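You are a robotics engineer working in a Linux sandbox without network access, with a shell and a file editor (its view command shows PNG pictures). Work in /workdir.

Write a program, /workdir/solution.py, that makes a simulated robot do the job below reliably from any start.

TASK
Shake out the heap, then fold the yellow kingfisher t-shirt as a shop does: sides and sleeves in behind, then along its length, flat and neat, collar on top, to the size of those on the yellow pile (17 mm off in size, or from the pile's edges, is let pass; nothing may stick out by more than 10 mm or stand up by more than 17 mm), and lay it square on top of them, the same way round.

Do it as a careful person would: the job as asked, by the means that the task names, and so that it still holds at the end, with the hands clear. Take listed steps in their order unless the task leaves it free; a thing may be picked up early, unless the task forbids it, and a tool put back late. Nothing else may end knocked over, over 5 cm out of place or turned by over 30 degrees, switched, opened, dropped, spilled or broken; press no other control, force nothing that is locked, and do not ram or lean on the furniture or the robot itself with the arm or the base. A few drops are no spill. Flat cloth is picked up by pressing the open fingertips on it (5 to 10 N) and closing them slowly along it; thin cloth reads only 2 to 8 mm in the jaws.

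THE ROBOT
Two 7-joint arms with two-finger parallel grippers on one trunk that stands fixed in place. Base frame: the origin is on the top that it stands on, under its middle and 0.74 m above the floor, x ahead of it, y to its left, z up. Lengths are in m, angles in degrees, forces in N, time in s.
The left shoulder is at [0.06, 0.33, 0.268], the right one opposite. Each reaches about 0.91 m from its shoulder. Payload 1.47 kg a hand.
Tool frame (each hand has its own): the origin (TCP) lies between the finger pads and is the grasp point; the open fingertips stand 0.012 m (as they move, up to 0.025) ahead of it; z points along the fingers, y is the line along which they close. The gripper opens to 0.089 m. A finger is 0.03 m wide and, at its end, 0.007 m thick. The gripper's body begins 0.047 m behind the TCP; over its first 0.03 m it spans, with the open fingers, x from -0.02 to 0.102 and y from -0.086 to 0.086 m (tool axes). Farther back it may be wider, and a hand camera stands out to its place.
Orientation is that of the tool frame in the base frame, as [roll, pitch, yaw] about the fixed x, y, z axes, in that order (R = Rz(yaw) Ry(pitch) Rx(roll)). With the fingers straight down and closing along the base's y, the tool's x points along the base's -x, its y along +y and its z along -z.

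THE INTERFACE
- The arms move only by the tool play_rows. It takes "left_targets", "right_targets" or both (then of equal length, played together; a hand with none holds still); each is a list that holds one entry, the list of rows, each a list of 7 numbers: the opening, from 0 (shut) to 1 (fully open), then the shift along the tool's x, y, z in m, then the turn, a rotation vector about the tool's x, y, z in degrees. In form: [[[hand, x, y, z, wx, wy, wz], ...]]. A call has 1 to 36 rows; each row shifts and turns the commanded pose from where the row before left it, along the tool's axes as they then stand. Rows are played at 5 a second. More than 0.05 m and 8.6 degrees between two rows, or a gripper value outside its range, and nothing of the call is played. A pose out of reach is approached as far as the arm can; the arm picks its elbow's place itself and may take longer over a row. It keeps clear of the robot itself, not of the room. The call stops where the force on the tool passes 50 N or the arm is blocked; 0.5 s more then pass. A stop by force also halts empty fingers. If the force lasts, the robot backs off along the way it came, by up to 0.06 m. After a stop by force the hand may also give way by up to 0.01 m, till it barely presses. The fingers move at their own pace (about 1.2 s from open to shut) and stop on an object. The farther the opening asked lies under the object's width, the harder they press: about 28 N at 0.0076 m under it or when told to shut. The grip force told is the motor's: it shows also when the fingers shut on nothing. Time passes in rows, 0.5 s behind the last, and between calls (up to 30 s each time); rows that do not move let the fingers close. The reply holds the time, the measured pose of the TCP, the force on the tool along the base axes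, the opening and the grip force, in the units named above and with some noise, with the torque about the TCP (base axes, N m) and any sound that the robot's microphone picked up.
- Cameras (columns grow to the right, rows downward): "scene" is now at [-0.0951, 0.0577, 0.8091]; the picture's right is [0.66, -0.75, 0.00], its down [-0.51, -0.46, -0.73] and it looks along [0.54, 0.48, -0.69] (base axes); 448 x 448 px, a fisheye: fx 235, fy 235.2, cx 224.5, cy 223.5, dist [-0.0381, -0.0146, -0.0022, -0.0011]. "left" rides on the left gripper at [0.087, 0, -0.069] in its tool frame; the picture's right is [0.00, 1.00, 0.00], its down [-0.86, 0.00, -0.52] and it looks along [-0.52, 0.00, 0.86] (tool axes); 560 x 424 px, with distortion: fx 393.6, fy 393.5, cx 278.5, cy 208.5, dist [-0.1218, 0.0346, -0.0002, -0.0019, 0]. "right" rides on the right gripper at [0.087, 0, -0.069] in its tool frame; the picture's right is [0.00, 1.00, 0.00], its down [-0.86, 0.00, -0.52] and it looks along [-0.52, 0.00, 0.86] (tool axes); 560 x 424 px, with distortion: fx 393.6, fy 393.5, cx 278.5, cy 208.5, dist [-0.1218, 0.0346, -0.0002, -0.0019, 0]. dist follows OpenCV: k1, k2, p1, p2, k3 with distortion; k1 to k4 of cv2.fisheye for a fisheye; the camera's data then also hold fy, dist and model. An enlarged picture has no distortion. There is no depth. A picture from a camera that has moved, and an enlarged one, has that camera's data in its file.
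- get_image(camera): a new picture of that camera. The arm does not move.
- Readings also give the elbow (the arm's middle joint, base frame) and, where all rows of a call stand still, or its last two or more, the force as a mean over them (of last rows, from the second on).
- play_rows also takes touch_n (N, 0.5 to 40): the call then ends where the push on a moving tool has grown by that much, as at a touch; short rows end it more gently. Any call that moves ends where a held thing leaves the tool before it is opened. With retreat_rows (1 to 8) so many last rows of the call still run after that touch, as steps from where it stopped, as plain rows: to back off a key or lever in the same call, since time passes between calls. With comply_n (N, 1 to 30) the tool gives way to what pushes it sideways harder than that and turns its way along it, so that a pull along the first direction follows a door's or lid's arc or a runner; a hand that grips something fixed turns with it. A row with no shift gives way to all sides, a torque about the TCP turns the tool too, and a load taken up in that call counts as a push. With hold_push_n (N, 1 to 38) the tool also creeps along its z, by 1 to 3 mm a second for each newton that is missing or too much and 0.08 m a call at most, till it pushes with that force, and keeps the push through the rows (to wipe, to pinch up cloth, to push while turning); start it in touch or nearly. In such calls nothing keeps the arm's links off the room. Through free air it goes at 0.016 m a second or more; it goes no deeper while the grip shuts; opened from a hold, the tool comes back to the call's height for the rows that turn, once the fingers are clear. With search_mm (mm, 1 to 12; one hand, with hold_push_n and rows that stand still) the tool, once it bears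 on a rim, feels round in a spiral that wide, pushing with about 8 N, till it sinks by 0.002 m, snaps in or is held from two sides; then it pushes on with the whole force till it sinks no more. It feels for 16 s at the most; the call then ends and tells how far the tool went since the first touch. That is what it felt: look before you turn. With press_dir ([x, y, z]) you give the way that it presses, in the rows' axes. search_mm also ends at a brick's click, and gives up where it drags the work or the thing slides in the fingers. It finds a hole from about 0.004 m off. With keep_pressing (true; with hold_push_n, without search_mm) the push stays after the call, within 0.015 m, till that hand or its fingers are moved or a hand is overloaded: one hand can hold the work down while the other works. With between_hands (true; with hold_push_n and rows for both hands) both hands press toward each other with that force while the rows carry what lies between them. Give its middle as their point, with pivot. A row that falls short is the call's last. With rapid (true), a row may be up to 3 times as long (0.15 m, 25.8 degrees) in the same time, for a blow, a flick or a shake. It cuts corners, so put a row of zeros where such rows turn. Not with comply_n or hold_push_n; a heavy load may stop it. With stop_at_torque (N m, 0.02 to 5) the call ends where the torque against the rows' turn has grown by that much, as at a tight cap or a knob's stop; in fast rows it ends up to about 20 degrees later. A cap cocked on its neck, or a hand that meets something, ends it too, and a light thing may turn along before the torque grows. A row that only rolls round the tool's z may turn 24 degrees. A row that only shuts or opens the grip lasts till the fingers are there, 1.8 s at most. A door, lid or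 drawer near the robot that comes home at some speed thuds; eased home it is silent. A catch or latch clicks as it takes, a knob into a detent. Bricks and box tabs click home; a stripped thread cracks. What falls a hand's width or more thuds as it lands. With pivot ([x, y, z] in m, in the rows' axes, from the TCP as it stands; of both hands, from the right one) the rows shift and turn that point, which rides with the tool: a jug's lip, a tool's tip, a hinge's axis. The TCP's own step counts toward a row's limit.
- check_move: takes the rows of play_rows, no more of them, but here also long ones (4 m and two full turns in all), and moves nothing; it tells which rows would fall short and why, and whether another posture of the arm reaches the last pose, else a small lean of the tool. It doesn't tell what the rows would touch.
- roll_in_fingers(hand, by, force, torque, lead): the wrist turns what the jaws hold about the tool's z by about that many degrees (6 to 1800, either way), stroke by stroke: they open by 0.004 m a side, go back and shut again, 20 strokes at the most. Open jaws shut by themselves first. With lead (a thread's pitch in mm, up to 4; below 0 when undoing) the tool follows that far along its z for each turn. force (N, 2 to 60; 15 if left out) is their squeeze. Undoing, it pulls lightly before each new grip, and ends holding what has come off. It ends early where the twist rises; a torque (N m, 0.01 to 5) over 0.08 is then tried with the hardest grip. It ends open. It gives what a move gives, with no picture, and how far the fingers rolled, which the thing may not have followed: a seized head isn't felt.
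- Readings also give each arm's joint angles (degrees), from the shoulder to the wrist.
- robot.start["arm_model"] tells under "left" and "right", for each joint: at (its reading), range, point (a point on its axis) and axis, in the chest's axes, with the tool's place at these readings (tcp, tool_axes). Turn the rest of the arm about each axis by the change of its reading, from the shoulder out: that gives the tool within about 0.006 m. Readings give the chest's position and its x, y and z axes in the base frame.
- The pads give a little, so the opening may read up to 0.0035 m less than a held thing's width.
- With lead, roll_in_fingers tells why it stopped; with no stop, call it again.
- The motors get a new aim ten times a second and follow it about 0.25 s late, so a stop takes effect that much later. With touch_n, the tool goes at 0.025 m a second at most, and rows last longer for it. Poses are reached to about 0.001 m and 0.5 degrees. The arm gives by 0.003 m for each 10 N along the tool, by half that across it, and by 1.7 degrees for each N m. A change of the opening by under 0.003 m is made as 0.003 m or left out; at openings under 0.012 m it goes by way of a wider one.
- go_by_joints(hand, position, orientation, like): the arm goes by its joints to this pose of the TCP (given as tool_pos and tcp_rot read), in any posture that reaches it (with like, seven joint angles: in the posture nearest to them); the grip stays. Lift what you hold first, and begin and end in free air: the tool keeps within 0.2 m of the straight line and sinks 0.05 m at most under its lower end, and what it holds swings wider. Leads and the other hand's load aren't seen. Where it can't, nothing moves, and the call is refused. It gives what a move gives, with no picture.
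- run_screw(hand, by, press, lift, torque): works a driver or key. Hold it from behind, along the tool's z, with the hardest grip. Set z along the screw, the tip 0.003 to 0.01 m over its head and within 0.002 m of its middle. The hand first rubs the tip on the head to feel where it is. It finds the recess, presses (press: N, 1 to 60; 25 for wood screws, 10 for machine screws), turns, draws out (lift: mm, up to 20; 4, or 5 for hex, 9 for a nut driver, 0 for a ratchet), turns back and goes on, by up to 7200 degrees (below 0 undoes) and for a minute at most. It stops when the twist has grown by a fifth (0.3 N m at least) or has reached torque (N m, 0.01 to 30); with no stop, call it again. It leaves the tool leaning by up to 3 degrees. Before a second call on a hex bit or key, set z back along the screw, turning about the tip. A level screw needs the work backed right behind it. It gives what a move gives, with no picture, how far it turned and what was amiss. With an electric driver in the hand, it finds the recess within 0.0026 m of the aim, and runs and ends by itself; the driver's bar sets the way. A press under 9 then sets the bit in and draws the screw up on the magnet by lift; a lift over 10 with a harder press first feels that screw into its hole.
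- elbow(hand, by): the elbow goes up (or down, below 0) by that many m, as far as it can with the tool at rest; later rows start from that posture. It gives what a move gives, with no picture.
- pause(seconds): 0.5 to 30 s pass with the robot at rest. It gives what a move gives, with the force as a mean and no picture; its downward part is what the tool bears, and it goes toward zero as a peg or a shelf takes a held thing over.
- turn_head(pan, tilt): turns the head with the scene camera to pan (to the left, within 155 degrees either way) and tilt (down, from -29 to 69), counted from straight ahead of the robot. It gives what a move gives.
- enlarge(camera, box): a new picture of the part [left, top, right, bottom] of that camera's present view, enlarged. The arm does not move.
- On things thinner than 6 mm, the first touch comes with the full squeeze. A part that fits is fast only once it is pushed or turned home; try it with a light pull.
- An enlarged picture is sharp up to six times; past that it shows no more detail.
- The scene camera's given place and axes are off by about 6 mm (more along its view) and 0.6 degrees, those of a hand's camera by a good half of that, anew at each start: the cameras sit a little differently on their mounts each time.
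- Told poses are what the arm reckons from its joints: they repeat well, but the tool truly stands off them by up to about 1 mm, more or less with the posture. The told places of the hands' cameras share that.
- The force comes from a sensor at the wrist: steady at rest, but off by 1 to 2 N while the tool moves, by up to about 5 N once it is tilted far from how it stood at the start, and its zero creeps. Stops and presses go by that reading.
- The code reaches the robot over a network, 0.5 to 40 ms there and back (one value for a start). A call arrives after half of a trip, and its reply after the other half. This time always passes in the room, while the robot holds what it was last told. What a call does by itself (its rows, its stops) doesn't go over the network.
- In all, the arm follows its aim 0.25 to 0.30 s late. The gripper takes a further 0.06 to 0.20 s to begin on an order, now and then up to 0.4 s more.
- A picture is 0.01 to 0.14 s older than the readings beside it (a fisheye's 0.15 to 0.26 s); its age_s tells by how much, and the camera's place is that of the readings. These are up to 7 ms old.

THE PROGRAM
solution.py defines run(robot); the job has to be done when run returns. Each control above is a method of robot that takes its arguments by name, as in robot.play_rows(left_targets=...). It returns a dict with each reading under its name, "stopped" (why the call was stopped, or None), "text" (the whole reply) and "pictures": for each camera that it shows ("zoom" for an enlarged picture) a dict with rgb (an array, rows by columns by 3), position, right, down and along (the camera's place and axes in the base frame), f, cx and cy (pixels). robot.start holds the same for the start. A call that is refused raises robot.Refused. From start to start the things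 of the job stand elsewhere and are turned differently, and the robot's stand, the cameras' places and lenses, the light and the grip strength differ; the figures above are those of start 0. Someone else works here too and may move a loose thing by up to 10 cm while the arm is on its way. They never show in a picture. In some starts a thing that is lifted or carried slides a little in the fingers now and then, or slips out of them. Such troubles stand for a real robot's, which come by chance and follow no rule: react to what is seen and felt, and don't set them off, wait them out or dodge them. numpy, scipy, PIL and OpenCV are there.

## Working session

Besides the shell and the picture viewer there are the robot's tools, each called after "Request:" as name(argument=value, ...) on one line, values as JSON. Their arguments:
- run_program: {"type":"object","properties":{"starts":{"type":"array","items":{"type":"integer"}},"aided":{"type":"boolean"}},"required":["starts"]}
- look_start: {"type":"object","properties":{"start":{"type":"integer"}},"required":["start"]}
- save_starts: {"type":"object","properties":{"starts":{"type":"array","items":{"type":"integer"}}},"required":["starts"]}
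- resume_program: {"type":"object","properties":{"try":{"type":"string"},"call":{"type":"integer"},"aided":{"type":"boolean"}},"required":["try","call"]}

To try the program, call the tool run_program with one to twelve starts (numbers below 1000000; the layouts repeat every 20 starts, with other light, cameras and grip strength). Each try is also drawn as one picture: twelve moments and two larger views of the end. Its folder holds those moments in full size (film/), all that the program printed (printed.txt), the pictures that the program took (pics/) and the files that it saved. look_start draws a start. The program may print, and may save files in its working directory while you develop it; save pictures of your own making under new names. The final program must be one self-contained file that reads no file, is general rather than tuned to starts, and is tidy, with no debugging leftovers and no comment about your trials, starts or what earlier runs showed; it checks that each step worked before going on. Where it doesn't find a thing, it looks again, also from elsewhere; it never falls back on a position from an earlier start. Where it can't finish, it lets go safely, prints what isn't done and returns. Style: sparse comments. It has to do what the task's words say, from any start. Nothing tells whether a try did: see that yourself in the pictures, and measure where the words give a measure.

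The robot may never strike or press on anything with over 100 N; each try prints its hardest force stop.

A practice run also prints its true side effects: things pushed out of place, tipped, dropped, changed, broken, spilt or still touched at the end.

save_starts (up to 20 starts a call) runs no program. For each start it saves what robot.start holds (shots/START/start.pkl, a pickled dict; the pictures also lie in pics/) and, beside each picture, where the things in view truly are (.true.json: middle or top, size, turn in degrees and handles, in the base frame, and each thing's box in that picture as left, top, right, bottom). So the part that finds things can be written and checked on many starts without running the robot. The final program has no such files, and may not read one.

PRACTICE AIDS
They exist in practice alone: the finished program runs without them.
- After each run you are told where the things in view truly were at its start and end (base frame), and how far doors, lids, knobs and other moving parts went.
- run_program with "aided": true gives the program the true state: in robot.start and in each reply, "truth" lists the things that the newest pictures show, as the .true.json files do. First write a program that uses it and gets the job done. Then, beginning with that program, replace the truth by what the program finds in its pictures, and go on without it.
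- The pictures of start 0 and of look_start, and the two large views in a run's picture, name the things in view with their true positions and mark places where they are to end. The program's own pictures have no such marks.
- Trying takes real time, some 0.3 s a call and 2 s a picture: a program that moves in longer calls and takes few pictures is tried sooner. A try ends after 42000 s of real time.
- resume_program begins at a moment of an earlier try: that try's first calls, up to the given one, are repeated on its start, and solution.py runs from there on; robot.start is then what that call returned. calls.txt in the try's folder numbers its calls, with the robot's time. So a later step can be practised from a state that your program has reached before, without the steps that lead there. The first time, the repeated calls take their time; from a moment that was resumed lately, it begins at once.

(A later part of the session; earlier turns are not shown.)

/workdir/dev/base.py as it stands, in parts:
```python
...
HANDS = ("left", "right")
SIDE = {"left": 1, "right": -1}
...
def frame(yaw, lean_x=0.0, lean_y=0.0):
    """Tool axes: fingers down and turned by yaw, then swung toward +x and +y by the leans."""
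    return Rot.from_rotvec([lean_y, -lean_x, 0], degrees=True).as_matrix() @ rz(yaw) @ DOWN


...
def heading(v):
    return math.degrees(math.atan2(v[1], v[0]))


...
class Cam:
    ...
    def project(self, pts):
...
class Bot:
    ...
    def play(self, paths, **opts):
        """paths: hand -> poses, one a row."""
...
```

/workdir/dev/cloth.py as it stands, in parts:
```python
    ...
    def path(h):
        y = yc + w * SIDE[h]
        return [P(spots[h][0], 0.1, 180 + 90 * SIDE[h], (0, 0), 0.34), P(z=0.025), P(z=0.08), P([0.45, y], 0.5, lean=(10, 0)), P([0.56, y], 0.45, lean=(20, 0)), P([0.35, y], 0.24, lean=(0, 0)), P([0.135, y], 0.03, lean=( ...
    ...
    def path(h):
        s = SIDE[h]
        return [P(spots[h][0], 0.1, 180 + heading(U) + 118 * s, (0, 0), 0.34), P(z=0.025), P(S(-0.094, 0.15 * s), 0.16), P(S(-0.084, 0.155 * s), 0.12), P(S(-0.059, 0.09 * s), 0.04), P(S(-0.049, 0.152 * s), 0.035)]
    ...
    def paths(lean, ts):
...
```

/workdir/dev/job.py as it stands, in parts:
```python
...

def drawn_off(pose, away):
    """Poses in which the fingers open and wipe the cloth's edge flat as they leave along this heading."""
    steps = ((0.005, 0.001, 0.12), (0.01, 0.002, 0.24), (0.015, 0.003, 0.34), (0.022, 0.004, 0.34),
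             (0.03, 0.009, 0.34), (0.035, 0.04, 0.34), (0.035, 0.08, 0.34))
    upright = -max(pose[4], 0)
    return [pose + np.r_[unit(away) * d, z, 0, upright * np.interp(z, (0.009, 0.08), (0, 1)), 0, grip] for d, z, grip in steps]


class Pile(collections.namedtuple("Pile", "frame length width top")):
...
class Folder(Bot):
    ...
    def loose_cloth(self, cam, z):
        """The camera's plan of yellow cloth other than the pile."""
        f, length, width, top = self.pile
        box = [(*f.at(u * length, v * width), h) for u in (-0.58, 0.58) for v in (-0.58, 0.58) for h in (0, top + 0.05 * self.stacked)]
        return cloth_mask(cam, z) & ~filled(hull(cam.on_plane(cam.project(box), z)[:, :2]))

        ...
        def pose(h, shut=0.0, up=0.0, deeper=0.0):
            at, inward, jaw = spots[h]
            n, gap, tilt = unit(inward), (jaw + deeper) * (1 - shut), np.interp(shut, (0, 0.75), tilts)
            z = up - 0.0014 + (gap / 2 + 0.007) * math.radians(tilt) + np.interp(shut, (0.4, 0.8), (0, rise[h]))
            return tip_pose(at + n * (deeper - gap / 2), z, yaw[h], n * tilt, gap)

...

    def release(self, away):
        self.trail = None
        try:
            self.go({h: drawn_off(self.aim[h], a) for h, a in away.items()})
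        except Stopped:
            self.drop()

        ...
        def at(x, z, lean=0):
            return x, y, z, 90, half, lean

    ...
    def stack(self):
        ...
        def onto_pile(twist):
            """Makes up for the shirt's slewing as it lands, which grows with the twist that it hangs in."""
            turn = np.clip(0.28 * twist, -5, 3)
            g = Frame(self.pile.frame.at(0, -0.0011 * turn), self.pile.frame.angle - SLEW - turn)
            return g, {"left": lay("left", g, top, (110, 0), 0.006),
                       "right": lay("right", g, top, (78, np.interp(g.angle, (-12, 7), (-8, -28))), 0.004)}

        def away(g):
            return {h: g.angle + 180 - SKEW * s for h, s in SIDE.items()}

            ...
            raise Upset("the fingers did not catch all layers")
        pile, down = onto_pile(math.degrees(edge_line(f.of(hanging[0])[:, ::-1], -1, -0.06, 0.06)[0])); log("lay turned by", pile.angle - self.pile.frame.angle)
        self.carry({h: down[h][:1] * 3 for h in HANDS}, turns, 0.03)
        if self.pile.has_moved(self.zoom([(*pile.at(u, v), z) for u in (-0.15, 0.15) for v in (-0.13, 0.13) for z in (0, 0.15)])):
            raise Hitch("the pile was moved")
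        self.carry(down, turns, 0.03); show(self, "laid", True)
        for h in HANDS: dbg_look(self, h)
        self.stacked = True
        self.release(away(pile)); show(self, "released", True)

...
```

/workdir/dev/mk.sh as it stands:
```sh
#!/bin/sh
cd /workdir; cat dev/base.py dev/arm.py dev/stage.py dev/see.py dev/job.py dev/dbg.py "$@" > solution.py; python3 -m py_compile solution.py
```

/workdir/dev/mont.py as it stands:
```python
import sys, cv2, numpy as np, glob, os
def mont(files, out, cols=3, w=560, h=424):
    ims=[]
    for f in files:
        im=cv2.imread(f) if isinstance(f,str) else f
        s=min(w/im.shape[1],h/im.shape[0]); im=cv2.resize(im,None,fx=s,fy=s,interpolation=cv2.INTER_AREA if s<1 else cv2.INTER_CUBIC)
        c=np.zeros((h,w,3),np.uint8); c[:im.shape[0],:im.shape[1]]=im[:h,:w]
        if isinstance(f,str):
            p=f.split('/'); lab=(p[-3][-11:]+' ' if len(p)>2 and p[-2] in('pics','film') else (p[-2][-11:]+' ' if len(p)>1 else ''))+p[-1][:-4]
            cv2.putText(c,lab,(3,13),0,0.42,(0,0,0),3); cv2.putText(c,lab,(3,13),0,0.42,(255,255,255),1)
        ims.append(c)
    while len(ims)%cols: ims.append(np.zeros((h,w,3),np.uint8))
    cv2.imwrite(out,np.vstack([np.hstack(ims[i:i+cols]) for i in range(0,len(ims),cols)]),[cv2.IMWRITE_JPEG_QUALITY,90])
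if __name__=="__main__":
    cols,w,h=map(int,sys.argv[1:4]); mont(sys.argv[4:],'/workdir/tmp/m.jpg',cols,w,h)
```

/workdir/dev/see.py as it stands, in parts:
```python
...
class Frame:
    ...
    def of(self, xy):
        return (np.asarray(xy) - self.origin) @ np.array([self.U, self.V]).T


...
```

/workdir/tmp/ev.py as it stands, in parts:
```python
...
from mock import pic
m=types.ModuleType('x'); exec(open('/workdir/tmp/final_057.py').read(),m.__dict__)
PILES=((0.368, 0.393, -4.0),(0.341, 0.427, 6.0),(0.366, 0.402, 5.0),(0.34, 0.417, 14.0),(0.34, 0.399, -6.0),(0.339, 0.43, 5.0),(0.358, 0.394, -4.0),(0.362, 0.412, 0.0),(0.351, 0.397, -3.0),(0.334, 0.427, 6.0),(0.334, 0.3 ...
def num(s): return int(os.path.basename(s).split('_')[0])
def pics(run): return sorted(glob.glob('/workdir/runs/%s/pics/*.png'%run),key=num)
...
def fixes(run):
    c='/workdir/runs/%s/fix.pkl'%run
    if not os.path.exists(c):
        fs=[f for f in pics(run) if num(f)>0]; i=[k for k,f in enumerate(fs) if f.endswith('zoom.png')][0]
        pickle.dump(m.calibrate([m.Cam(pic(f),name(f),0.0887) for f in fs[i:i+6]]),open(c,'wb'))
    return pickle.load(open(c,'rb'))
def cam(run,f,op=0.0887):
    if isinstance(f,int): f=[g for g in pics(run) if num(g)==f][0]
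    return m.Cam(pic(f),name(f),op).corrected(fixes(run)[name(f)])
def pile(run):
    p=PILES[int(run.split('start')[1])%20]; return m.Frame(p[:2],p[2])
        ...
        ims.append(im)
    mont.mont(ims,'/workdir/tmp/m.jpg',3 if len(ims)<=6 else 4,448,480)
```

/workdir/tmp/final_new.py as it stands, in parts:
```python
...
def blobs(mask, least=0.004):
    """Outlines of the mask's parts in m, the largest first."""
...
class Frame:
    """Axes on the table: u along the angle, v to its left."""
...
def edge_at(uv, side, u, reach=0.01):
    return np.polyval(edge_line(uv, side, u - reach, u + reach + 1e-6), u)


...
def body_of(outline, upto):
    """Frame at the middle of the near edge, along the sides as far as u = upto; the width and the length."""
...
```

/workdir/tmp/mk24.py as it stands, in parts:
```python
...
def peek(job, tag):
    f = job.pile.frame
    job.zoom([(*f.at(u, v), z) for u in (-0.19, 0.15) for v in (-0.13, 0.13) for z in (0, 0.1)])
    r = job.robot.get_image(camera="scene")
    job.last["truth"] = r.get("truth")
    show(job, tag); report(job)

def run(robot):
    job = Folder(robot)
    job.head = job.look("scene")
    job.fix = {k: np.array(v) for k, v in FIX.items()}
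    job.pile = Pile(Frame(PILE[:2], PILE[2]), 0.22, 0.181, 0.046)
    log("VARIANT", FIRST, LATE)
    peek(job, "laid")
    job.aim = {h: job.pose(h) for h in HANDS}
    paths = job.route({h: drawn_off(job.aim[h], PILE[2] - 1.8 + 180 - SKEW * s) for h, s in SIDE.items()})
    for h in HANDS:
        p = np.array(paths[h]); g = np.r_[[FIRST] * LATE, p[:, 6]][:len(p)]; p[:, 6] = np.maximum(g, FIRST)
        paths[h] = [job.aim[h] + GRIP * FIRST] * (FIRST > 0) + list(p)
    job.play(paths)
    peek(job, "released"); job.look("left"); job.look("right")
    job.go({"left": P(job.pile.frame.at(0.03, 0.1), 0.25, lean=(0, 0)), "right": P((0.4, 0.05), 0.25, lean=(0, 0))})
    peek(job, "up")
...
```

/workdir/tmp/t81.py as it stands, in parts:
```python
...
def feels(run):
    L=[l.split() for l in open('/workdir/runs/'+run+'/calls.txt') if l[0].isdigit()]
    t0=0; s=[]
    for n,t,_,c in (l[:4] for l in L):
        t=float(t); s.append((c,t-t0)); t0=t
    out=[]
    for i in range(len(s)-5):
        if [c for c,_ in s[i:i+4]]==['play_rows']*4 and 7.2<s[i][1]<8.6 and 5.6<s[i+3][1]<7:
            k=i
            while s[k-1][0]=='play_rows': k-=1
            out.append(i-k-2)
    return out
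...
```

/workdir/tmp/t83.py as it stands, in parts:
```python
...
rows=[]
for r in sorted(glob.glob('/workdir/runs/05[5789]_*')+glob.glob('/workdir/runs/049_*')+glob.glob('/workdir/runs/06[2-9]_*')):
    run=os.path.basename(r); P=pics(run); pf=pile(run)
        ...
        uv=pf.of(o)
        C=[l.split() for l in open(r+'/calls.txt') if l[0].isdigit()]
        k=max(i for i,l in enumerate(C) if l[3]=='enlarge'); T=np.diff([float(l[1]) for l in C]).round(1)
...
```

```bash
cd /workdir && python3 tmp/mk24.py 062_start1200 0 2
```

```text
(no output)
```

Request:
resume_program(try="062_start1200", call=186, aided=true)

```text
start 1200: the program ran to its end; ended at 314 s after 11 calls; force stops 0; side effects: none; picture: runs/064_start1200/film.png
truly, at the start (base frame, m): yellow kingfisher t-shirt middle [0.281, 0.093, 0.032], its own corners (two of the hem, then the upper outer ends) [[0.285, 0.014, 0.001], [0.276, 0.086, 0.001], [0.379, 0.142, 0.001], [0.204, 0.038, 0.001]], the middle of its top edge [0.303, 0.177, 0.005], 21% lying open; folded yellow t-shirt middle [0.368, 0.393, 0.043], turned 86.0 degrees; folded yellow t-shirt middle [0.358, 0.394, 0.022], turned 84.0 degrees; shirt ware board middle [0.363, 0.389, 0.006], turned 85.0 degrees
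truly, at the end (base frame, m): yellow kingfisher t-shirt middle [0.376, 0.393, 0.066], its own corners (two of the hem, then the upper outer ends) [[0.285, 0.395, 0.062], [0.266, 0.441, 0.062], [0.41, 0.351, 0.062], [0.367, 0.462, 0.076]], the middle of its top edge [0.261, 0.411, 0.057], 26% lying open; folded yellow t-shirt middle [0.368, 0.393, 0.043], turned 86.0 degrees; folded yellow t-shirt middle [0.358, 0.394, 0.022], turned 84.0 degrees; shirt ware board middle [0.363, 0.389, 0.006], turned 85.0 degrees
```

```bash
cd /workdir && python3 tmp/mk24.py 062_start1200 0.14 2
```

```text
(no output)
```

Request:
resume_program(try="062_start1200", call=186, aided=true)

```text
start 1200: the program ran to its end; ended at 315 s after 11 calls; force stops 0; side effects: none; picture: runs/065_start1200/film.png
truly, at the start (base frame, m): yellow kingfisher t-shirt middle [0.281, 0.093, 0.032], its own corners (two of the hem, then the upper outer ends) [[0.285, 0.014, 0.001], [0.276, 0.086, 0.001], [0.379, 0.142, 0.001], [0.204, 0.038, 0.001]], the middle of its top edge [0.303, 0.177, 0.005], 21% lying open; folded yellow t-shirt middle [0.368, 0.393, 0.043], turned 86.0 degrees; folded yellow t-shirt middle [0.358, 0.394, 0.022], turned 84.0 degrees; shirt ware board middle [0.363, 0.389, 0.006], turned 85.0 degrees
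truly, at the end (base frame, m): yellow kingfisher t-shirt middle [0.375, 0.395, 0.066], its own corners (two of the hem, then the upper outer ends) [[0.285, 0.396, 0.061], [0.264, 0.442, 0.064], [0.409, 0.353, 0.062], [0.365, 0.464, 0.076]], the middle of its top edge [0.26, 0.411, 0.057], 26% lying open; folded yellow t-shirt middle [0.368, 0.393, 0.043], turned 86.0 degrees; folded yellow t-shirt middle [0.358, 0.394, 0.022], turned 84.0 degrees; shirt ware board middle [0.363, 0.389, 0.006], turned 85.0 degrees
```

```bash
cd /workdir && python3 tmp/mk24.py 062_start1200 0.14 0
```

```text
(no output)
```

Request:
resume_program(try="062_start1200", call=186, aided=true)

```text
start 1200: the program ran to its end; ended at 316 s after 11 calls; force stops 0; side effects: none; picture: runs/066_start1200/film.png
truly, at the start (base frame, m): yellow kingfisher t-shirt middle [0.281, 0.093, 0.032], its own corners (two of the hem, then the upper outer ends) [[0.285, 0.014, 0.001], [0.276, 0.086, 0.001], [0.379, 0.142, 0.001], [0.204, 0.038, 0.001]], the middle of its top edge [0.303, 0.177, 0.005], 21% lying open; folded yellow t-shirt middle [0.368, 0.393, 0.043], turned 86.0 degrees; folded yellow t-shirt middle [0.358, 0.394, 0.022], turned 84.0 degrees; shirt ware board middle [0.363, 0.389, 0.006], turned 85.0 degrees
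truly, at the end (base frame, m): yellow kingfisher t-shirt middle [0.381, 0.392, 0.066], its own corners (two of the hem, then the upper outer ends) [[0.291, 0.394, 0.064], [0.271, 0.44, 0.061], [0.416, 0.35, 0.062], [0.371, 0.461, 0.076]], the middle of its top edge [0.265, 0.409, 0.057], 26% lying open; folded yellow t-shirt middle [0.368, 0.393, 0.043], turned 86.0 degrees; folded yellow t-shirt middle [0.358, 0.394, 0.022], turned 84.0 degrees; shirt ware board middle [0.363, 0.389, 0.006], turned 85.0 degrees
```

```bash
cd /workdir && cp tmp/final_062.py solution.py; for d in runs/06[4-6]_*; do grep -E "VARIANT|REPORT|^## rel" $d/log.txt | cut -c1-260 | head -4; done
```

```text
VARIANT 0.0 2
REPORT pile [0.368, 0.393, 0.043] 86.0 corners [[98.0, 85.0], [-61.0, 87.0], [-65.0, -80.0], [99.0, -89.0]] neck [-88.  11.] own [[-78.0, -5.0], [-84.0, 39.0], [51.0, -40.0], [-1.0, 68.0]] top 0.098 centre [13. -0.] 0.066
## released t=311.4 real=94 
REPORT pile [0.368, 0.393, 0.043] 86.0 corners [[99.0, 86.0], [-95.0, 92.0], [-100.0, -80.0], [99.0, -91.0]] neck [-108.   10.] own [[-83.0, -4.0], [-105.0, 41.0], [45.0, -39.0], [-6.0, 69.0]] top 0.091 centre [8. 1.] 0.066
VARIANT 0.14 2
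REPORT pile [0.368, 0.393, 0.043] 86.0 corners [[98.0, 85.0], [-61.0, 87.0], [-65.0, -80.0], [99.0, -89.0]] neck [-88.  11.] own [[-78.0, -5.0], [-84.0, 39.0], [51.0, -40.0], [-1.0, 68.0]] top 0.098 centre [13. -0.] 0.066
## released t=313.4 real=156 
REPORT pile [0.368, 0.393, 0.043] 86.0 corners [[97.0, 89.0], [-101.0, 87.0], [-100.0, -80.0], [98.0, -88.0]] neck [-109.   10.] own [[-83.0, -3.0], [-107.0, 42.0], [44.0, -37.0], [-8.0, 71.0]] top 0.091 centre [7. 2.] 0.066
VARIANT 0.14 0
REPORT pile [0.368, 0.393, 0.043] 86.0 corners [[98.0, 85.0], [-61.0, 87.0], [-65.0, -80.0], [99.0, -89.0]] neck [-88.  11.] own [[-78.0, -5.0], [-84.0, 39.0], [51.0, -40.0], [-1.0, 68.0]] top 0.098 centre [13. -0.] 0.066
## released t=313.4 real=112 
REPORT pile [0.368, 0.393, 0.043] 86.0 corners [[103.0, 86.0], [-91.0, 92.0], [-92.0, -79.0], [103.0, -90.0]] neck [-104.    9.] own [[-77.0, -4.0], [-100.0, 40.0], [51.0, -40.0], [-2.0, 68.0]] top 0.092 centre [13. -0.] 0.066
```

```bash
cd /workdir && python3 - <<'EOF'
s=open('tmp/mk24.py').read()
a=s.index("    for h in HANDS:\n        p = np.array(paths[h])"); b=s.index("    job.play(paths)")
s=s[:a]+'''    for h in HANDS:
        p = [job.aim[h]] + paths[h]
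        paths[h] = [q for a, b in zip(p, p[1:]) for q in ([np.r_[a[:6], b[6]], b] if b[6] > a[6] + 0.01 else [b])]
'''+s[b:]
open('tmp/mk25.py','w').write(s)
EOF
python3 tmp/mk25.py 062_start1200 0 0
```

```text
(no output)
```

Request:
resume_program(try="062_start1200", call=186, aided=true)

```text
start 1200: the program ran to its end; ended at 317 s after 11 calls; force stops 0; side effects: none; picture: runs/067_start1200/film.png
truly, at the start (base frame, m): yellow kingfisher t-shirt middle [0.281, 0.093, 0.032], its own corners (two of the hem, then the upper outer ends) [[0.285, 0.014, 0.001], [0.276, 0.086, 0.001], [0.379, 0.142, 0.001], [0.204, 0.038, 0.001]], the middle of its top edge [0.303, 0.177, 0.005], 21% lying open; folded yellow t-shirt middle [0.368, 0.393, 0.043], turned 86.0 degrees; folded yellow t-shirt middle [0.358, 0.394, 0.022], turned 84.0 degrees; shirt ware board middle [0.363, 0.389, 0.006], turned 85.0 degrees
truly, at the end (base frame, m): yellow kingfisher t-shirt middle [0.381, 0.393, 0.066], its own corners (two of the hem, then the upper outer ends) [[0.291, 0.394, 0.064], [0.27, 0.439, 0.06], [0.416, 0.351, 0.062], [0.371, 0.461, 0.076]], the middle of its top edge [0.266, 0.409, 0.057], 26% lying open; folded yellow t-shirt middle [0.368, 0.393, 0.043], turned 86.0 degrees; folded yellow t-shirt middle [0.358, 0.394, 0.022], turned 84.0 degrees; shirt ware board middle [0.363, 0.389, 0.006], turned 85.0 degrees
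```

```bash
cd /workdir && cp tmp/final_062.py solution.py; for d in runs/067_*; do cat $d/log.txt | cut -c1-260 ; done; python3 - <<'EOF'
import sys; sys.path.insert(0,'/workdir/tmp')
from ev import *
ims=[]
for r in ('063','067'):
  P=[s for s in pics(r+'_start1200') if 'scene' not in s and num(s)]
  for s in P[-3:]:
    im=cv2.imread(s); cv2.putText(im,r+' '+os.path.basename(s),(4,24),0,0.8,(0,0,255),2); ims.append(im)
mont.mont(ims,'/workdir/tmp/m.jpg',3,560,448)
EOF
```

```text
VARIANT 0.0 0
## laid t=309.3 real=76 
    l [0.3171, 0.4623, 0.0866] [247.0, -18.0, 8.0] F [-2.5, -0.1, 14.9] op 0.0048 18.5 elb 0.0501 
    r [0.2916, 0.3316, 0.086] [103.0, 12.0, 3.0] F [-0.1, -0.3, 4.3] op 0.0044 27.8 elb 0.137 
    T [[0.29, 0.393, 0.065], [0.287, 0.438, 0.079], [0.416, 0.35, 0.062], [0.372, 0.461, 0.074]] neck [0.281, 0.41, 0.084] open 0.23 top 0.098
REPORT pile [0.368, 0.393, 0.043] 86.0 corners [[98.0, 85.0], [-61.0, 87.0], [-65.0, -80.0], [99.0, -89.0]] neck [-88.  11.] own [[-78.0, -5.0], [-84.0, 39.0], [51.0, -40.0], [-1.0, 68.0]] top 0.098 centre [13. -0.] 0.066
## released t=314.4 real=189 
    l [0.2836, 0.4766, 0.1618] [247.0, -19.0, 8.0] F [-0.2, 0.4, 0.2] op 0.0299 0.0 elb -0.0411 
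    r [0.2573, 0.324, 0.1635] [102.0, 0.0, 3.0] F [0.1, 0.2, 0.5] op 0.0304 0.0 elb 0.1429 
    T [[0.291, 0.394, 0.064], [0.27, 0.439, 0.06], [0.416, 0.351, 0.062], [0.371, 0.461, 0.076]] neck [0.266, 0.409, 0.057] open 0.26 top 0.094
REPORT pile [0.368, 0.393, 0.043] 86.0 corners [[102.0, 86.0], [-94.0, 91.0], [-93.0, -79.0], [103.0, -90.0]] neck [-103.    9.] own [[-77.0, -4.0], [-101.0, 39.0], [51.0, -39.0], [-2.0, 68.0]] top 0.094 centre [13.  1.] 0.066
## up t=317.1 real=196 
    l [0.4037, 0.4913, 0.2498] [247.0, 0.0, -0.0] F [-0.2, 0.3, 0.2] op 0.0299 0.1 elb -0.017 
    r [0.4, 0.0519, 0.2499] [103.0, -0.0, -0.0] F [0.1, -0.3, 0.1] op 0.0304 0.0 elb 0.1201 
    T [[0.291, 0.394, 0.064], [0.27, 0.439, 0.06], [0.416, 0.351, 0.062], [0.371, 0.461, 0.076]] neck [0.266, 0.409, 0.057] open 0.26 top 0.094
REPORT pile [0.368, 0.393, 0.043] 86.0 corners [[102.0, 86.0], [-94.0, 91.0], [-93.0, -79.0], [103.0, -90.0]] neck [-103.    9.] own [[-77.0, -4.0], [-101.0, 39.0], [51.0, -39.0], [-2.0, 68.0]] top 0.094 centre [13.  1.] 0.066
```

View /workdir/tmp/m.jpg

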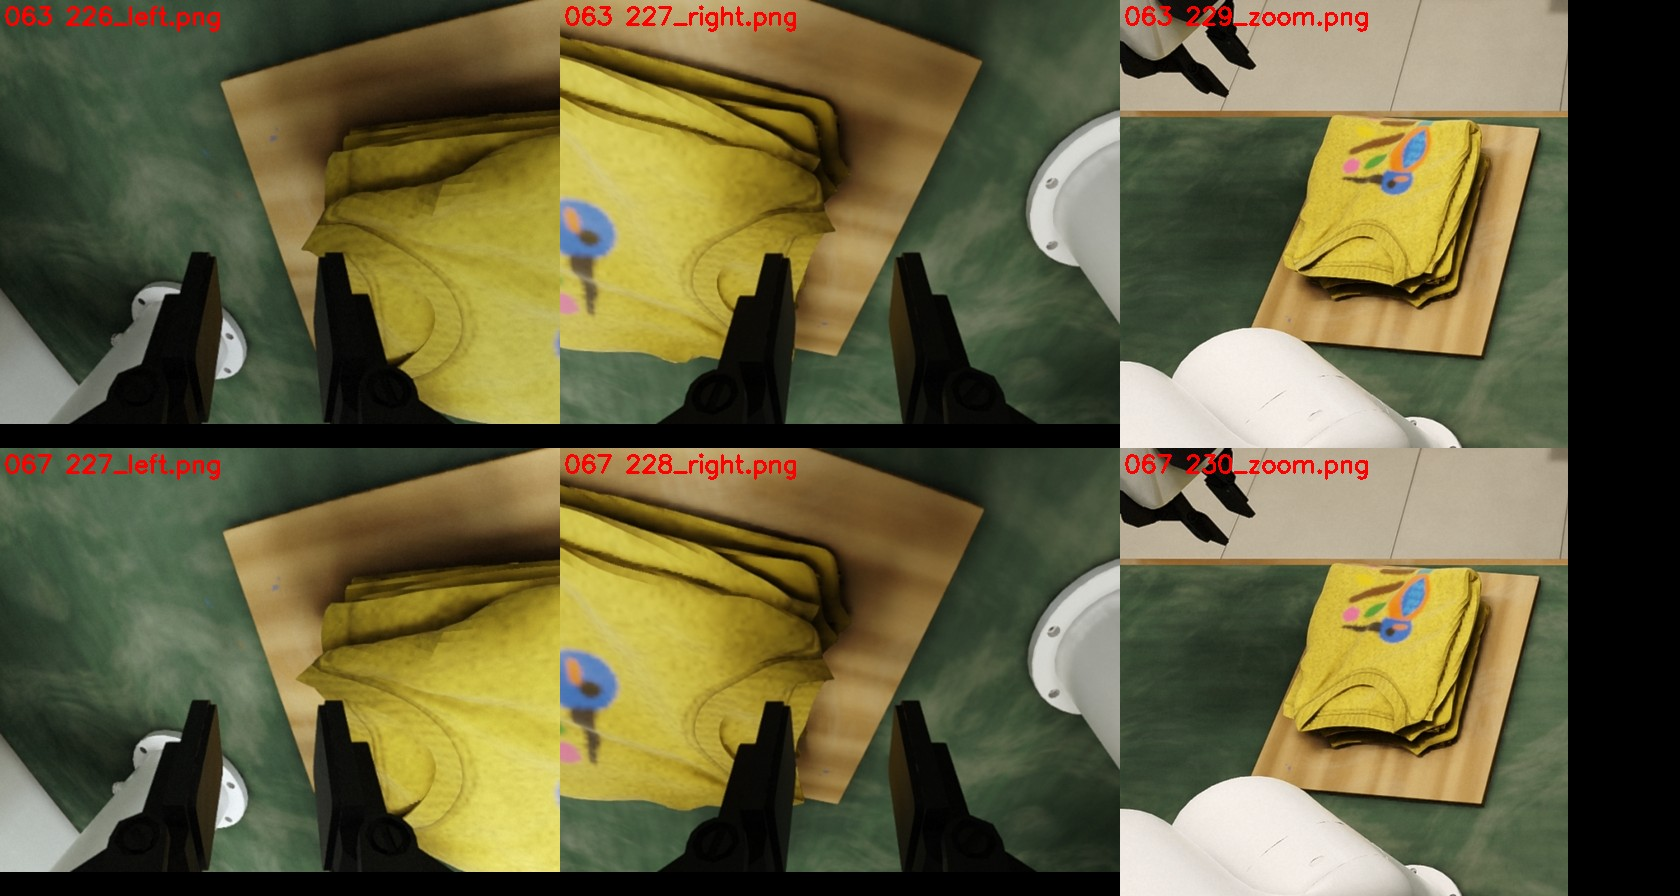

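```bash
cd /workdir && python3 - <<'EOF'
p='dev/job.py'; s=open(p).read()
def rep(a,b):
    global s
    assert s.count(a)==1,a
    s=s.replace(a,b)
rep('''def drawn_off(pose, away):
    """Poses in which the fingers open and wipe the cloth's edge flat as they leave along this heading."""
''','''def drawn_off(pose, away, in_turns=False):
    """Poses in which the fingers open and wipe the cloth's edge flat as they leave along this heading.

    in_turns: the hand stands still for each bit of opening, so that it cannot drag the cloth along.
    """
''')
rep('''    upright = -max(pose[4], 0)
''','''    if in_turns:
        steps = sorted(steps + ((0, 0, 0.12), (0.005, 0.001, 0.24), (0.01, 0.002, 0.34)))
    upright = -max(pose[4], 0)
''')
rep("def release(self, away):","def release(self, away, in_turns=False):")
rep("drawn_off(self.aim[h], a) for","drawn_off(self.aim[h], a, in_turns) for")
rep("self.release(away(pile));","self.release(away(pile), in_turns=True);")
rep('''            g = Frame(self.pile.frame.at(0, -0.0011 * turn),''','''            short = max(self.pile.length + 0.003 - length, 0)
            g = Frame(self.pile.frame.at(short / 2, -0.0011 * turn),''')
open(p,'w').write(s)
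import sys; sys.path.insert(0,'/workdir/tmp')
from ev import *
ims=[]
for run in ('062_start1212','062_start1213'):
    C=[l.split() for l in open('runs/'+run+'/calls.txt') if l[0].isdigit()]
    Zc=[int(l[0]) for l in C if l[3]=='enlarge']; Z=[s for s in pics(run) if s.endswith('zoom.png')]
    k=Zc.index(142)
    for s in (Z[k-1],Z[k],Z[k+1],Z[k+3]):
        im=cv2.imread(s); cv2.putText(im,run[-4:]+' %d'%num(s),(4,24),0,0.8,(0,0,255),2); ims.append(im)
mont.mont(ims,'/workdir/tmp/m.jpg',4,448,448)
EOF
grep -n "def pinch" -A62 dev/job.py | grep -n "show\|log" | cut -c1-60,150-260; for d in runs/048_* runs/045_*; do awk '/^STATE before up/{f=1} /^## drawn/{f=0} f' $d/log.txt | grep -E -A2 "^## (pressed|pinched|shut|down|eased|closed)" | grep -oE "^## \w+|F \[.*\] op \S+ \S+" | tr '\n' ' '; echo; done; grep -h "stop=" runs/0[345]*/log.txt | cut -c1-150 | sed -E 's/t=[0-9.]+ real=[0-9]+//' | sort | uniq -c | sort -rn | head -20
```

```text
35:174-            self.go({h: [pose(h, 0, up, deeper) for u
48:187-                    show(self, "still closing")
50:189-            show(self, "shut", True)
55:194-            log("MISS", todo)
## pressed F [0.7, 0.0, 2.4] op 0.0405 0.1 F [-0.6, 0.2, 4.4] op 0.0409 0.5 ## shut F [1.7, -0.7, 4.1] op 0.0036 3.5 F [1.2, -0.3, 7.3] op 0.0032 11.5 
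## pressed F [0.4, -0.4, 2.2] op 0.0405 0.7 F [-0.5, -0.5, 3.1] op 0.0405 1.0 ## shut F [3.0, -0.1, 8.4] op 0.0029 13.0 F [2.1, -0.1, 8.5] op 0.0033 10.2 
## pressed F [-0.2, 0.7, 2.6] op 0.0405 1.2 F [-0.2, 0.1, 3.8] op 0.0401 0.0 ## shut F [0.5, -0.7, 4.8] op 0.0036 5.8 F [2.0, 0.0, 7.4] op 0.0032 5.1 
## pressed F [0.0, 0.5, 2.6] op 0.04 0.7 F [0.1, -0.4, 2.5] op 0.04 0.4 ## shut F [1.2, 0.5, 3.8] op 0.0036 5.7 F [2.3, 0.1, 7.2] op 0.0029 5.2 
## pressed F [-0.5, 0.2, 1.7] op 0.0405 0.1 F [-0.5, -0.4, 1.6] op 0.0396 0.1 ## shut F [1.2, 0.3, 8.2] op 0.0032 8.8 F [2.0, -0.4, 8.6] op 0.0024 10.4 
## pressed F [-0.8, 0.7, 1.6] op 0.04 0.4 F [-0.7, 0.2, 2.1] op 0.0403 0.4 ## shut F [1.0, 0.3, 7.1] op 0.0031 9.0 F [1.4, 0.2, 7.2] op 0.0028 10.8 
## pressed F [-0.2, 0.3, 3.4] op 0.0408 1.3 F [-0.7, 0.8, 3.8] op 0.0404 0.7 ## shut F [0.9, -0.9, 3.9] op 0.0044 8.6 F [2.0, 1.4, 7.0] op 0.0032 6.2 
## pressed F [-0.3, -0.1, 2.3] op 0.0403 0.1 F [0.2, 0.2, 2.1] op 0.0403 0.2 ## shut F [1.9, 0.0, 6.7] op 0.0031 7.5 F [2.3, 0.5, 7.0] op 0.0031 8.4 
## pressed F [-0.3, 0.0, 3.6] op 0.0405 1.0 F [-0.1, -0.2, 2.9] op 0.0405 0.7 ## shut F [1.1, -0.4, 4.5] op 0.004 5.9 F [2.0, -0.8, 7.4] op 0.0029 20.2 
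## pressed F [0.1, 0.0, 1.9] op 0.0395 0.6 F [0.0, 0.5, 1.5] op 0.0395 0.7 ## shut F [2.1, -0.6, 7.1] op 0.0031 10.3 F [2.3, 0.1, 8.3] op 0.0025 6.3 
## pressed F [-0.4, 0.0, 3.2] op 0.0403 1.1 F [-1.1, -0.2, 3.3] op 0.0407 0.1 ## shut F [1.6, -0.3, 7.7] op 0.0036 19.7 F [-0.1, -0.7, 9.0] op 0.0032 20.2 
## pressed F [0.3, -0.6, 2.1] op 0.04 0.5 F [-0.6, -0.7, 3.7] op 0.0407 0.9 ## shut F [2.1, 0.1, 6.7] op 0.0029 10.3 F [1.2, -1.0, 8.7] op 0.0035 22.8 
## pressed F [-0.3, 0.8, 3.7] op 0.0405 0.5 F [0.6, -0.4, 2.4] op 0.0396 0.6 ## shut F [1.8, 0.0, 7.8] op 0.0027 7.2 F [2.2, 0.0, 6.8] op 0.0027 4.6 
## pressed F [-0.2, 0.4, 2.7] op 0.0404 0.6 F [-0.7, -0.6, 3.6] op 0.04 0.9 ## shut F [2.3, -0.7, 7.8] op 0.004 10.1 F [1.7, -0.1, 6.7] op 0.0029 10.0 ## pressed F [0.2, -0.5, 1.8] op 0.0396 0.8 F [-0.6, -0.4, 4.7] op 0.04 1.0 ## shut F [3.2, -0.7, 9.9] op 0.002 7.5 F [1.3, 0.2, 6.1] op 0.004 6.5 
      2 ## upset  stop=stopped in row 4 (left hand): the held thing left the tool; the commanded pose is now the measured one
      2 ## upset  stop=stopped in row 4 (left hand): the arm was blocked (arm near the other arm); the commanded pose is now the measured one
      2 ## upset  stop=stopped in row 3 (left hand): the arm was blocked (arm near the other arm); the commanded pose is now the measured one
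      1 ## upset  stop=stopped in row 9 (left hand): the held thing left the tool; the commanded pose is now the measured one
      1 ## upset  stop=stopped in row 8 (left hand): the force on the tool passed its limit at 92 N (the readings are from after the stop) (h
      1 ## upset  stop=stopped in row 6 (right hand): the held thing left the tool; the commanded pose is now the measured one
      1 ## upset  stop=stopped in row 4 (right hand): the force on the tool passed its limit at 73 N (the readings are from after the stop) (
      1 ## upset  stop=stopped in row 4 (right hand): the force on the tool passed its limit at 66 N (the readings are from after the stop); 
      1 ## upset  stop=stopped in row 4 (right hand): the force on the tool passed its limit at 55 N (the readings are from after the stop); 
      1 ## upset  stop=stopped in row 4 (right hand): the force on the tool passed its limit at 54 N (the readings are from after the stop); 
      1 ## upset  stop=stopped in row 3 (right hand): the force on the tool passed its limit at 95 N (the readings are from after the stop); 
      1 ## upset  stop=stopped in row 3 (right hand): the force on the tool passed its limit at 88 N (the readings are from after the stop); 
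      1 ## upset  stop=stopped in row 3 (right hand): the force on the tool passed its limit at 79 N (the readings are from after the stop); 
      1 ## upset  stop=stopped in row 3 (right hand): the force on the tool passed its limit at 78 N (the readings are from after the stop); 
      1 ## upset  stop=stopped in row 3 (right hand): the force on the tool passed its limit at 68 N (the readings are from after the stop); 
      1 ## upset  stop=stopped in row 3 (left hand): the force on the tool passed its limit at 66 N (the readings are from after the stop); t
      1 ## upset  stop=stopped in row 2 (left hand): the arm was blocked (arm near the other arm); the commanded pose is now the measured one
      1 ## upset  stop=stopped in row 16 (left hand): the held thing left the tool; the commanded pose is now the measured one
      1 ## upset  stop=stopped in row 1 (right hand): the held thing left the tool; the commanded pose is now the measured one
      1 ## upset  stop=stopped in row 1 (left hand): the arm was blocked (arm near the other arm); the commanded pose is now the measured one
```

View /workdir/tmp/m.jpg

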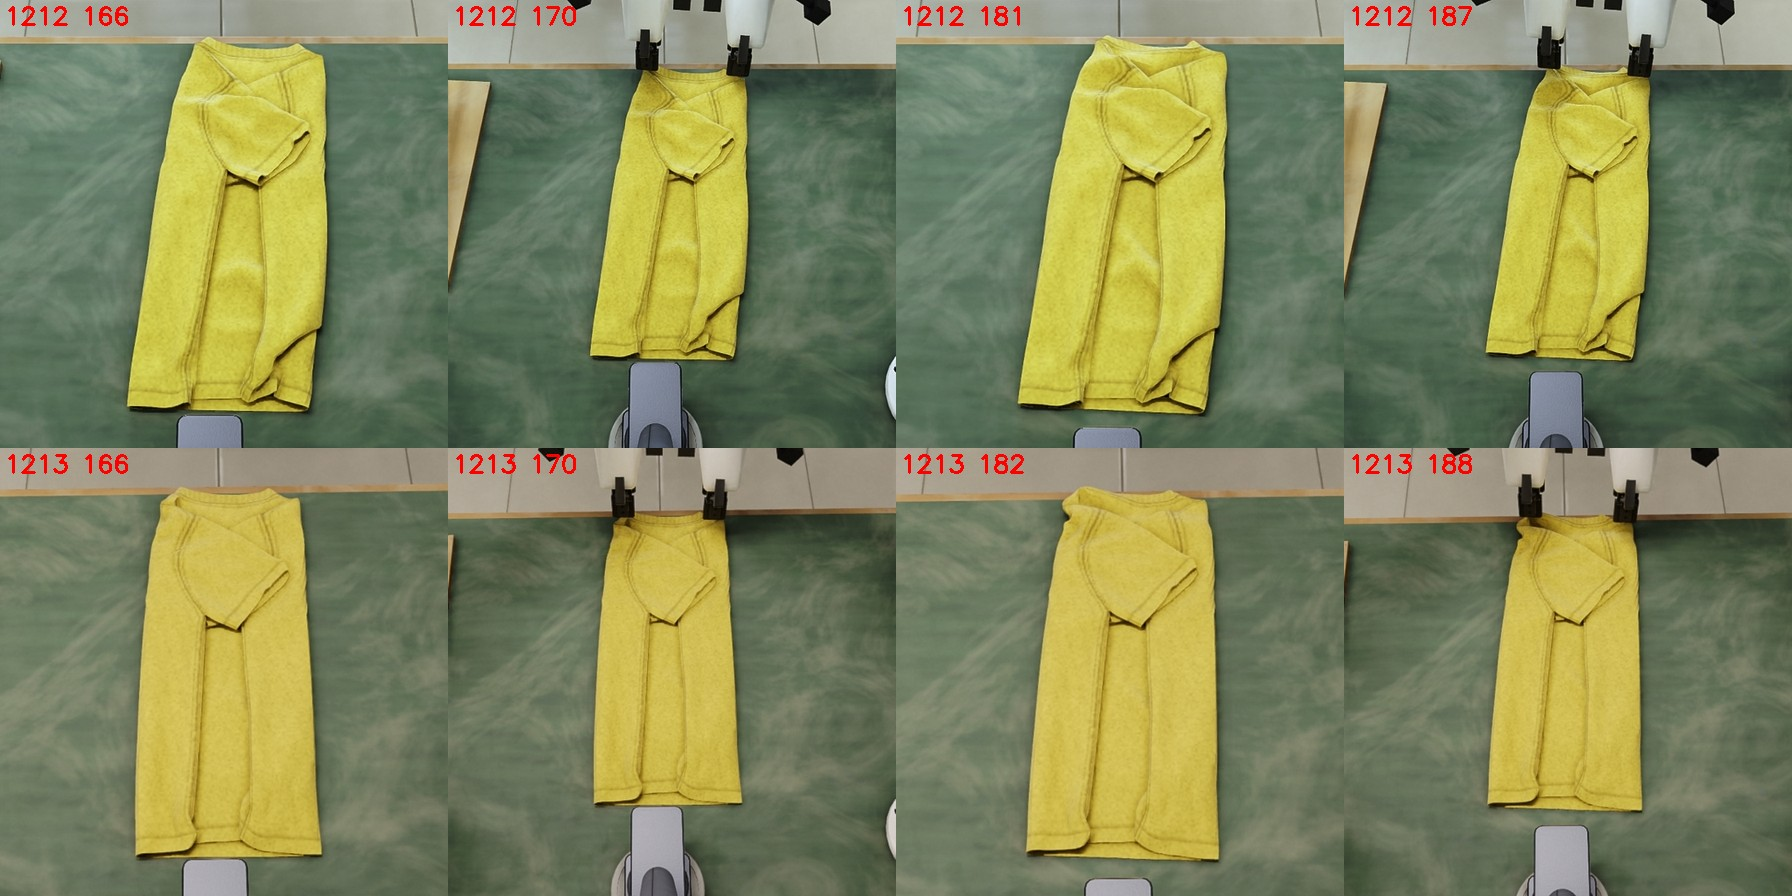

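```bash
cd /workdir && cat > tmp/t84.py <<'EOF'
import sys,math; sys.path.insert(0,'/workdir/tmp')
from t81 import *
out=[]
for r in sorted(glob.glob('/workdir/runs/05[5789]_*')+glob.glob('/workdir/runs/049_*')+glob.glob('/workdir/runs/062_*')+sys.argv[1:]):
    run=os.path.basename(r); P=pics(run); pf=pile(run)
    try:
        C=[l.split() for l in open(r+'/calls.txt') if l[0].isdigit()]; T=np.r_[0,np.diff([float(l[1]) for l in C])].round(1)
        Zi=[i for i,l in enumerate(C) if l[3]=='enlarge']; Z=[s for s in P if s.endswith('zoom.png')]
        pl=m.Pile(pf,0.22,0.181,0.046); job=types.SimpleNamespace(pile=pl,stacked=False); loose=lambda c,z:m.Folder.loose_cloth(job,c,z)
        for k in range(10,min(len(Z)-1,30)):
            if C[Zi[k]-1][3]!='get_image' or C[Zi[k+1]-1][3]!='play_rows': continue
            c=cam(run,Z[k]); o=m.blobs(loose(c,0.003))[0]
            w,l=sorted(cv2.minAreaRect(o.astype(np.float32))[1])
            if not (w<0.21 and l>0.4): continue
            f,width,length=m.body_of(o,0.4); uv=f.of(o)
            held={h:m.edge_at(uv,s,length-0.06)-s*0.02 for h,s in m.SIDE.items()}
            lines={h:min(m.edge_at(uv[:,::-1],1,v)-0.025,length-0.034) for h,v in held.items()}
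            outer=[f.at(lines[h]+0.04,held[h]) for h in m.HANDS]
            xs=np.arange(0.5,0.7,0.0005); e=[]
            for y in (outer[0][1]+0.09,outer[1][1]-0.09):
                px=c.project(np.c_[xs,np.full(len(xs),y),0*xs]).astype(np.float32)
                rgb=cv2.remap(c.rgb,px[None],None,cv2.INTER_LINEAR)[0].astype(float)
                wood=(rgb[:,0]>1.1*rgb[:,1])&(rgb[:,0]>1.35*rgb[:,2])
                e.append((xs[wood].min(),xs[wood&(xs<xs[wood].min()+0.02)].max()))
            e=np.mean(e,0)
            out.append((max(outer[0][0],outer[1][0]),'%s outer x %.3f %.3f mat edge %.3f table edge %.3f hem %.3f %s'%(run,outer[0][0],outer[1][0],*e,f.origin[0],[float(T[i]) for i in range(Zi[k+1]+1,Zi[k+2]) if C[i][3]=='play_rows'])))
    except Exception as e: print(run,'x',repr(e))
for _,l in sorted(out): print(l)
EOF
python3 tmp/t84.py
```

```text
058_start1007 x ValueError('zero-size array to reduction operation minimum which has no identity')
059_start1102 x Upset('the shirt does not have the expected outline')
059_start1103 x ValueError('zero-size array to reduction operation minimum which has no identity')
062_start1219 x ValueError('zero-size array to reduction operation minimum which has no identity')
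062_start1201 outer x 0.530 0.527 mat edge 0.539 table edge 0.546 hem 0.087 [1.5, 2.4, 1.7]
059_start1101 outer x 0.533 0.532 mat edge 0.538 table edge 0.547 hem 0.087 [1.4, 2.4, 2.5]
062_start1217 outer x 0.533 0.533 mat edge 0.538 table edge 0.550 hem 0.092 [1.4, 2.4, 1.1, 1.1, 1.8]
055_start835 outer x 0.537 0.514 mat edge 0.538 table edge 0.547 hem 0.088 [1.4, 2.4, 1.7]
059_start1105 outer x 0.539 0.525 mat edge 0.538 table edge 0.547 hem 0.090 [1.4, 2.4, 1.1, 1.2, 2.5]
055_start833 outer x 0.535 0.540 mat edge 0.541 table edge 0.545 hem 0.095 [1.4, 2.8, 1.8]
055_start830 outer x 0.540 0.523 mat edge 0.537 table edge 0.547 hem 0.091 [1.4, 2.4, 1.9]
057_start913 outer x 0.541 0.531 mat edge 0.540 table edge 0.545 hem 0.094 [1.4, 2.4, 1.8]
057_start905 outer x 0.533 0.541 mat edge 0.537 table edge 0.550 hem 0.097 [1.5, 2.4, 1.7]
059_start1118 outer x 0.541 0.541 mat edge 0.540 table edge 0.547 hem 0.095 [1.4, 2.4, 1.1, 1.2, 1.7]
049_start723 outer x 0.542 0.532 mat edge 0.542 table edge 0.544 hem 0.096 [1.4, 2.3, 1.2, 1.2, 1.7]
057_start900 outer x 0.542 0.536 mat edge 0.537 table edge 0.548 hem 0.094 [1.6, 2.4, 1.8]
049_start724 outer x 0.542 0.536 mat edge 0.539 table edge 0.549 hem 0.091 [1.4, 2.4, 1.2, 1.2, 1.9]
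057_start918 outer x 0.543 0.529 mat edge 0.537 table edge 0.548 hem 0.094 [1.5, 2.3, 1.2, 1.1, 2.0]
057_start919 outer x 0.540 0.543 mat edge 0.539 table edge 0.548 hem 0.099 [1.4, 2.4, 1.1, 1.2, 1.7]
059_start1113 outer x 0.544 0.543 mat edge 0.542 table edge 0.545 hem 0.099 [1.4, 2.3, 1.7, 1.1, 1.5]
049_start721 outer x 0.544 0.542 mat edge 0.538 table edge 0.547 hem 0.096 [2.2, 2.4, 1.2, 1.2, 2.3]
055_start836 outer x 0.544 0.530 mat edge 0.539 table edge 0.545 hem 0.095 [1.5, 2.6, 1.7]
058_start1015 outer x 0.544 0.521 mat edge 0.540 table edge 0.547 hem 0.091 [1.5, 2.4, 1.9]
055_start831 outer x 0.545 0.543 mat edge 0.538 table edge 0.548 hem 0.101 [1.4, 2.3, 1.8]
058_start1012 outer x 0.540 0.545 mat edge 0.539 table edge 0.549 hem 0.096 [1.5, 2.4, 1.6]
062_start1209 outer x 0.542 0.546 mat edge 0.542 table edge 0.544 hem 0.094 [1.5, 2.4, 1.9]
058_start1011 outer x 0.546 0.537 mat edge 0.538 table edge 0.546 hem 0.101 [1.5, 2.3, 1.2, 1.1, 2.4]
057_start901 outer x 0.547 0.545 mat edge 0.537 table edge 0.547 hem 0.100 [1.5, 2.4, 2.4]
059_start1117 outer x 0.547 0.545 mat edge 0.538 table edge 0.550 hem 0.101 [1.4, 2.4, 1.7]
059_start1102 outer x 0.547 0.533 mat edge 0.538 table edge 0.548 hem 0.100 [1.4, 2.3, 1.2, 1.1, 1.6]
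057_start917 outer x 0.548 0.546 mat edge 0.538 table edge 0.548 hem 0.100 [1.6, 2.4, 1.2, 1.1, 1.6]
058_start1009 outer x 0.548 0.546 mat edge 0.538 table edge 0.548 hem 0.098 [1.6, 2.3, 1.3, 1.5]
062_start1207 outer x 0.549 0.537 mat edge 0.541 table edge 0.550 hem 0.104 [1.4, 2.4, 1.5]
057_start906 outer x 0.549 0.535 mat edge 0.538 table edge 0.551 hem 0.098 [1.5, 2.3, 1.2, 1.7]
057_start908 outer x 0.550 0.544 mat edge 0.540 table edge 0.548 hem 0.100 [1.5, 2.3, 1.6]
062_start1212 outer x 0.551 0.540 mat edge 0.541 table edge 0.547 hem 0.102 [1.5, 3.0, 0.8, 1.6, 1.8, 2.2]
062_start1203 outer x 0.551 0.533 mat edge 0.536 table edge 0.547 hem 0.099 [1.4, 2.4, 1.2, 1.1, 1.8]
058_start1004 outer x 0.551 0.528 mat edge 0.539 table edge 0.549 hem 0.097 [1.4, 2.3, 1.1, 1.1, 1.9]
049_start734 outer x 0.551 0.537 mat edge 0.538 table edge 0.547 hem 0.103 [1.4, 2.4, 1.1, 1.1, 1.7]
062_start1213 outer x 0.551 0.546 mat edge 0.539 table edge 0.549 hem 0.100 [1.5, 2.9, 1.2, 0.8, 0.7, 1.8, 1.4]
058_start1014 outer x 0.552 0.546 mat edge 0.540 table edge 0.550 hem 0.101 [1.5, 2.9, 1.7]
058_start1006 outer x 0.552 0.548 mat edge 0.537 table edge 0.549 hem 0.107 [1.5, 3.0, 1.1, 1.2, 1.6]
057_start903 outer x 0.553 0.547 mat edge 0.536 table edge 0.548 hem 0.104 [1.4, 2.6, 1.6]
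062_start1214 outer x 0.553 0.529 mat edge 0.538 table edge 0.549 hem 0.101 [1.5, 2.4, 2.3]
055_start829 outer x 0.553 0.546 mat edge 0.538 table edge 0.549 hem 0.101 [1.5, 2.3, 1.7]
058_start1019 outer x 0.554 0.539 mat edge 0.538 table edge 0.557 hem 0.107 [1.5, 2.4, 1.2, 1.2, 1.6]
058_start1000 outer x 0.554 0.536 mat edge 0.538 table edge 0.547 hem 0.106 [1.5, 2.3, 1.8]
049_start727 outer x 0.554 0.534 mat edge 0.538 table edge 0.549 hem 0.098 [1.5, 2.3, 1.9]
058_start1010 outer x 0.555 0.526 mat edge 0.539 table edge 0.548 hem 0.101 [1.4, 2.4, 1.6]
049_start720 outer x 0.555 0.539 mat edge 0.537 table edge 0.548 hem 0.105 [2.3, 2.3, 2.4]
058_start1016 outer x 0.556 0.537 mat edge 0.538 table edge 0.558 hem 0.101 [1.5, 2.4, 1.6]
062_start1200 outer x 0.557 0.544 mat edge 0.540 table edge 0.551 hem 0.101 [1.4, 2.3, 1.1, 1.2, 2.0]
062_start1212 outer x 0.557 0.543 mat edge 0.540 table edge 0.547 hem 0.114 [1.4, 2.7, 1.1, 1.2, 2.5]
057_start902 outer x 0.557 0.538 mat edge 0.538 table edge 0.548 hem 0.104 [1.5, 2.4, 1.1, 1.2, 1.7]
062_start1202 outer x 0.559 0.542 mat edge 0.538 table edge 0.547 hem 0.104 [1.5, 2.3, 1.2, 1.1, 2.4]
059_start1108 outer x 0.559 0.537 mat edge 0.540 table edge 0.549 hem 0.106 [1.4, 2.4, 1.2, 1.1, 1.8]
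062_start1213 outer x 0.560 0.550 mat edge 0.538 table edge 0.549 hem 0.117 [1.4, 2.4, 1.2, 1.2, 1.5]
062_start1206 outer x 0.561 0.540 mat edge 0.541 table edge 0.547 hem 0.107 [1.5, 2.4, 1.7]
```

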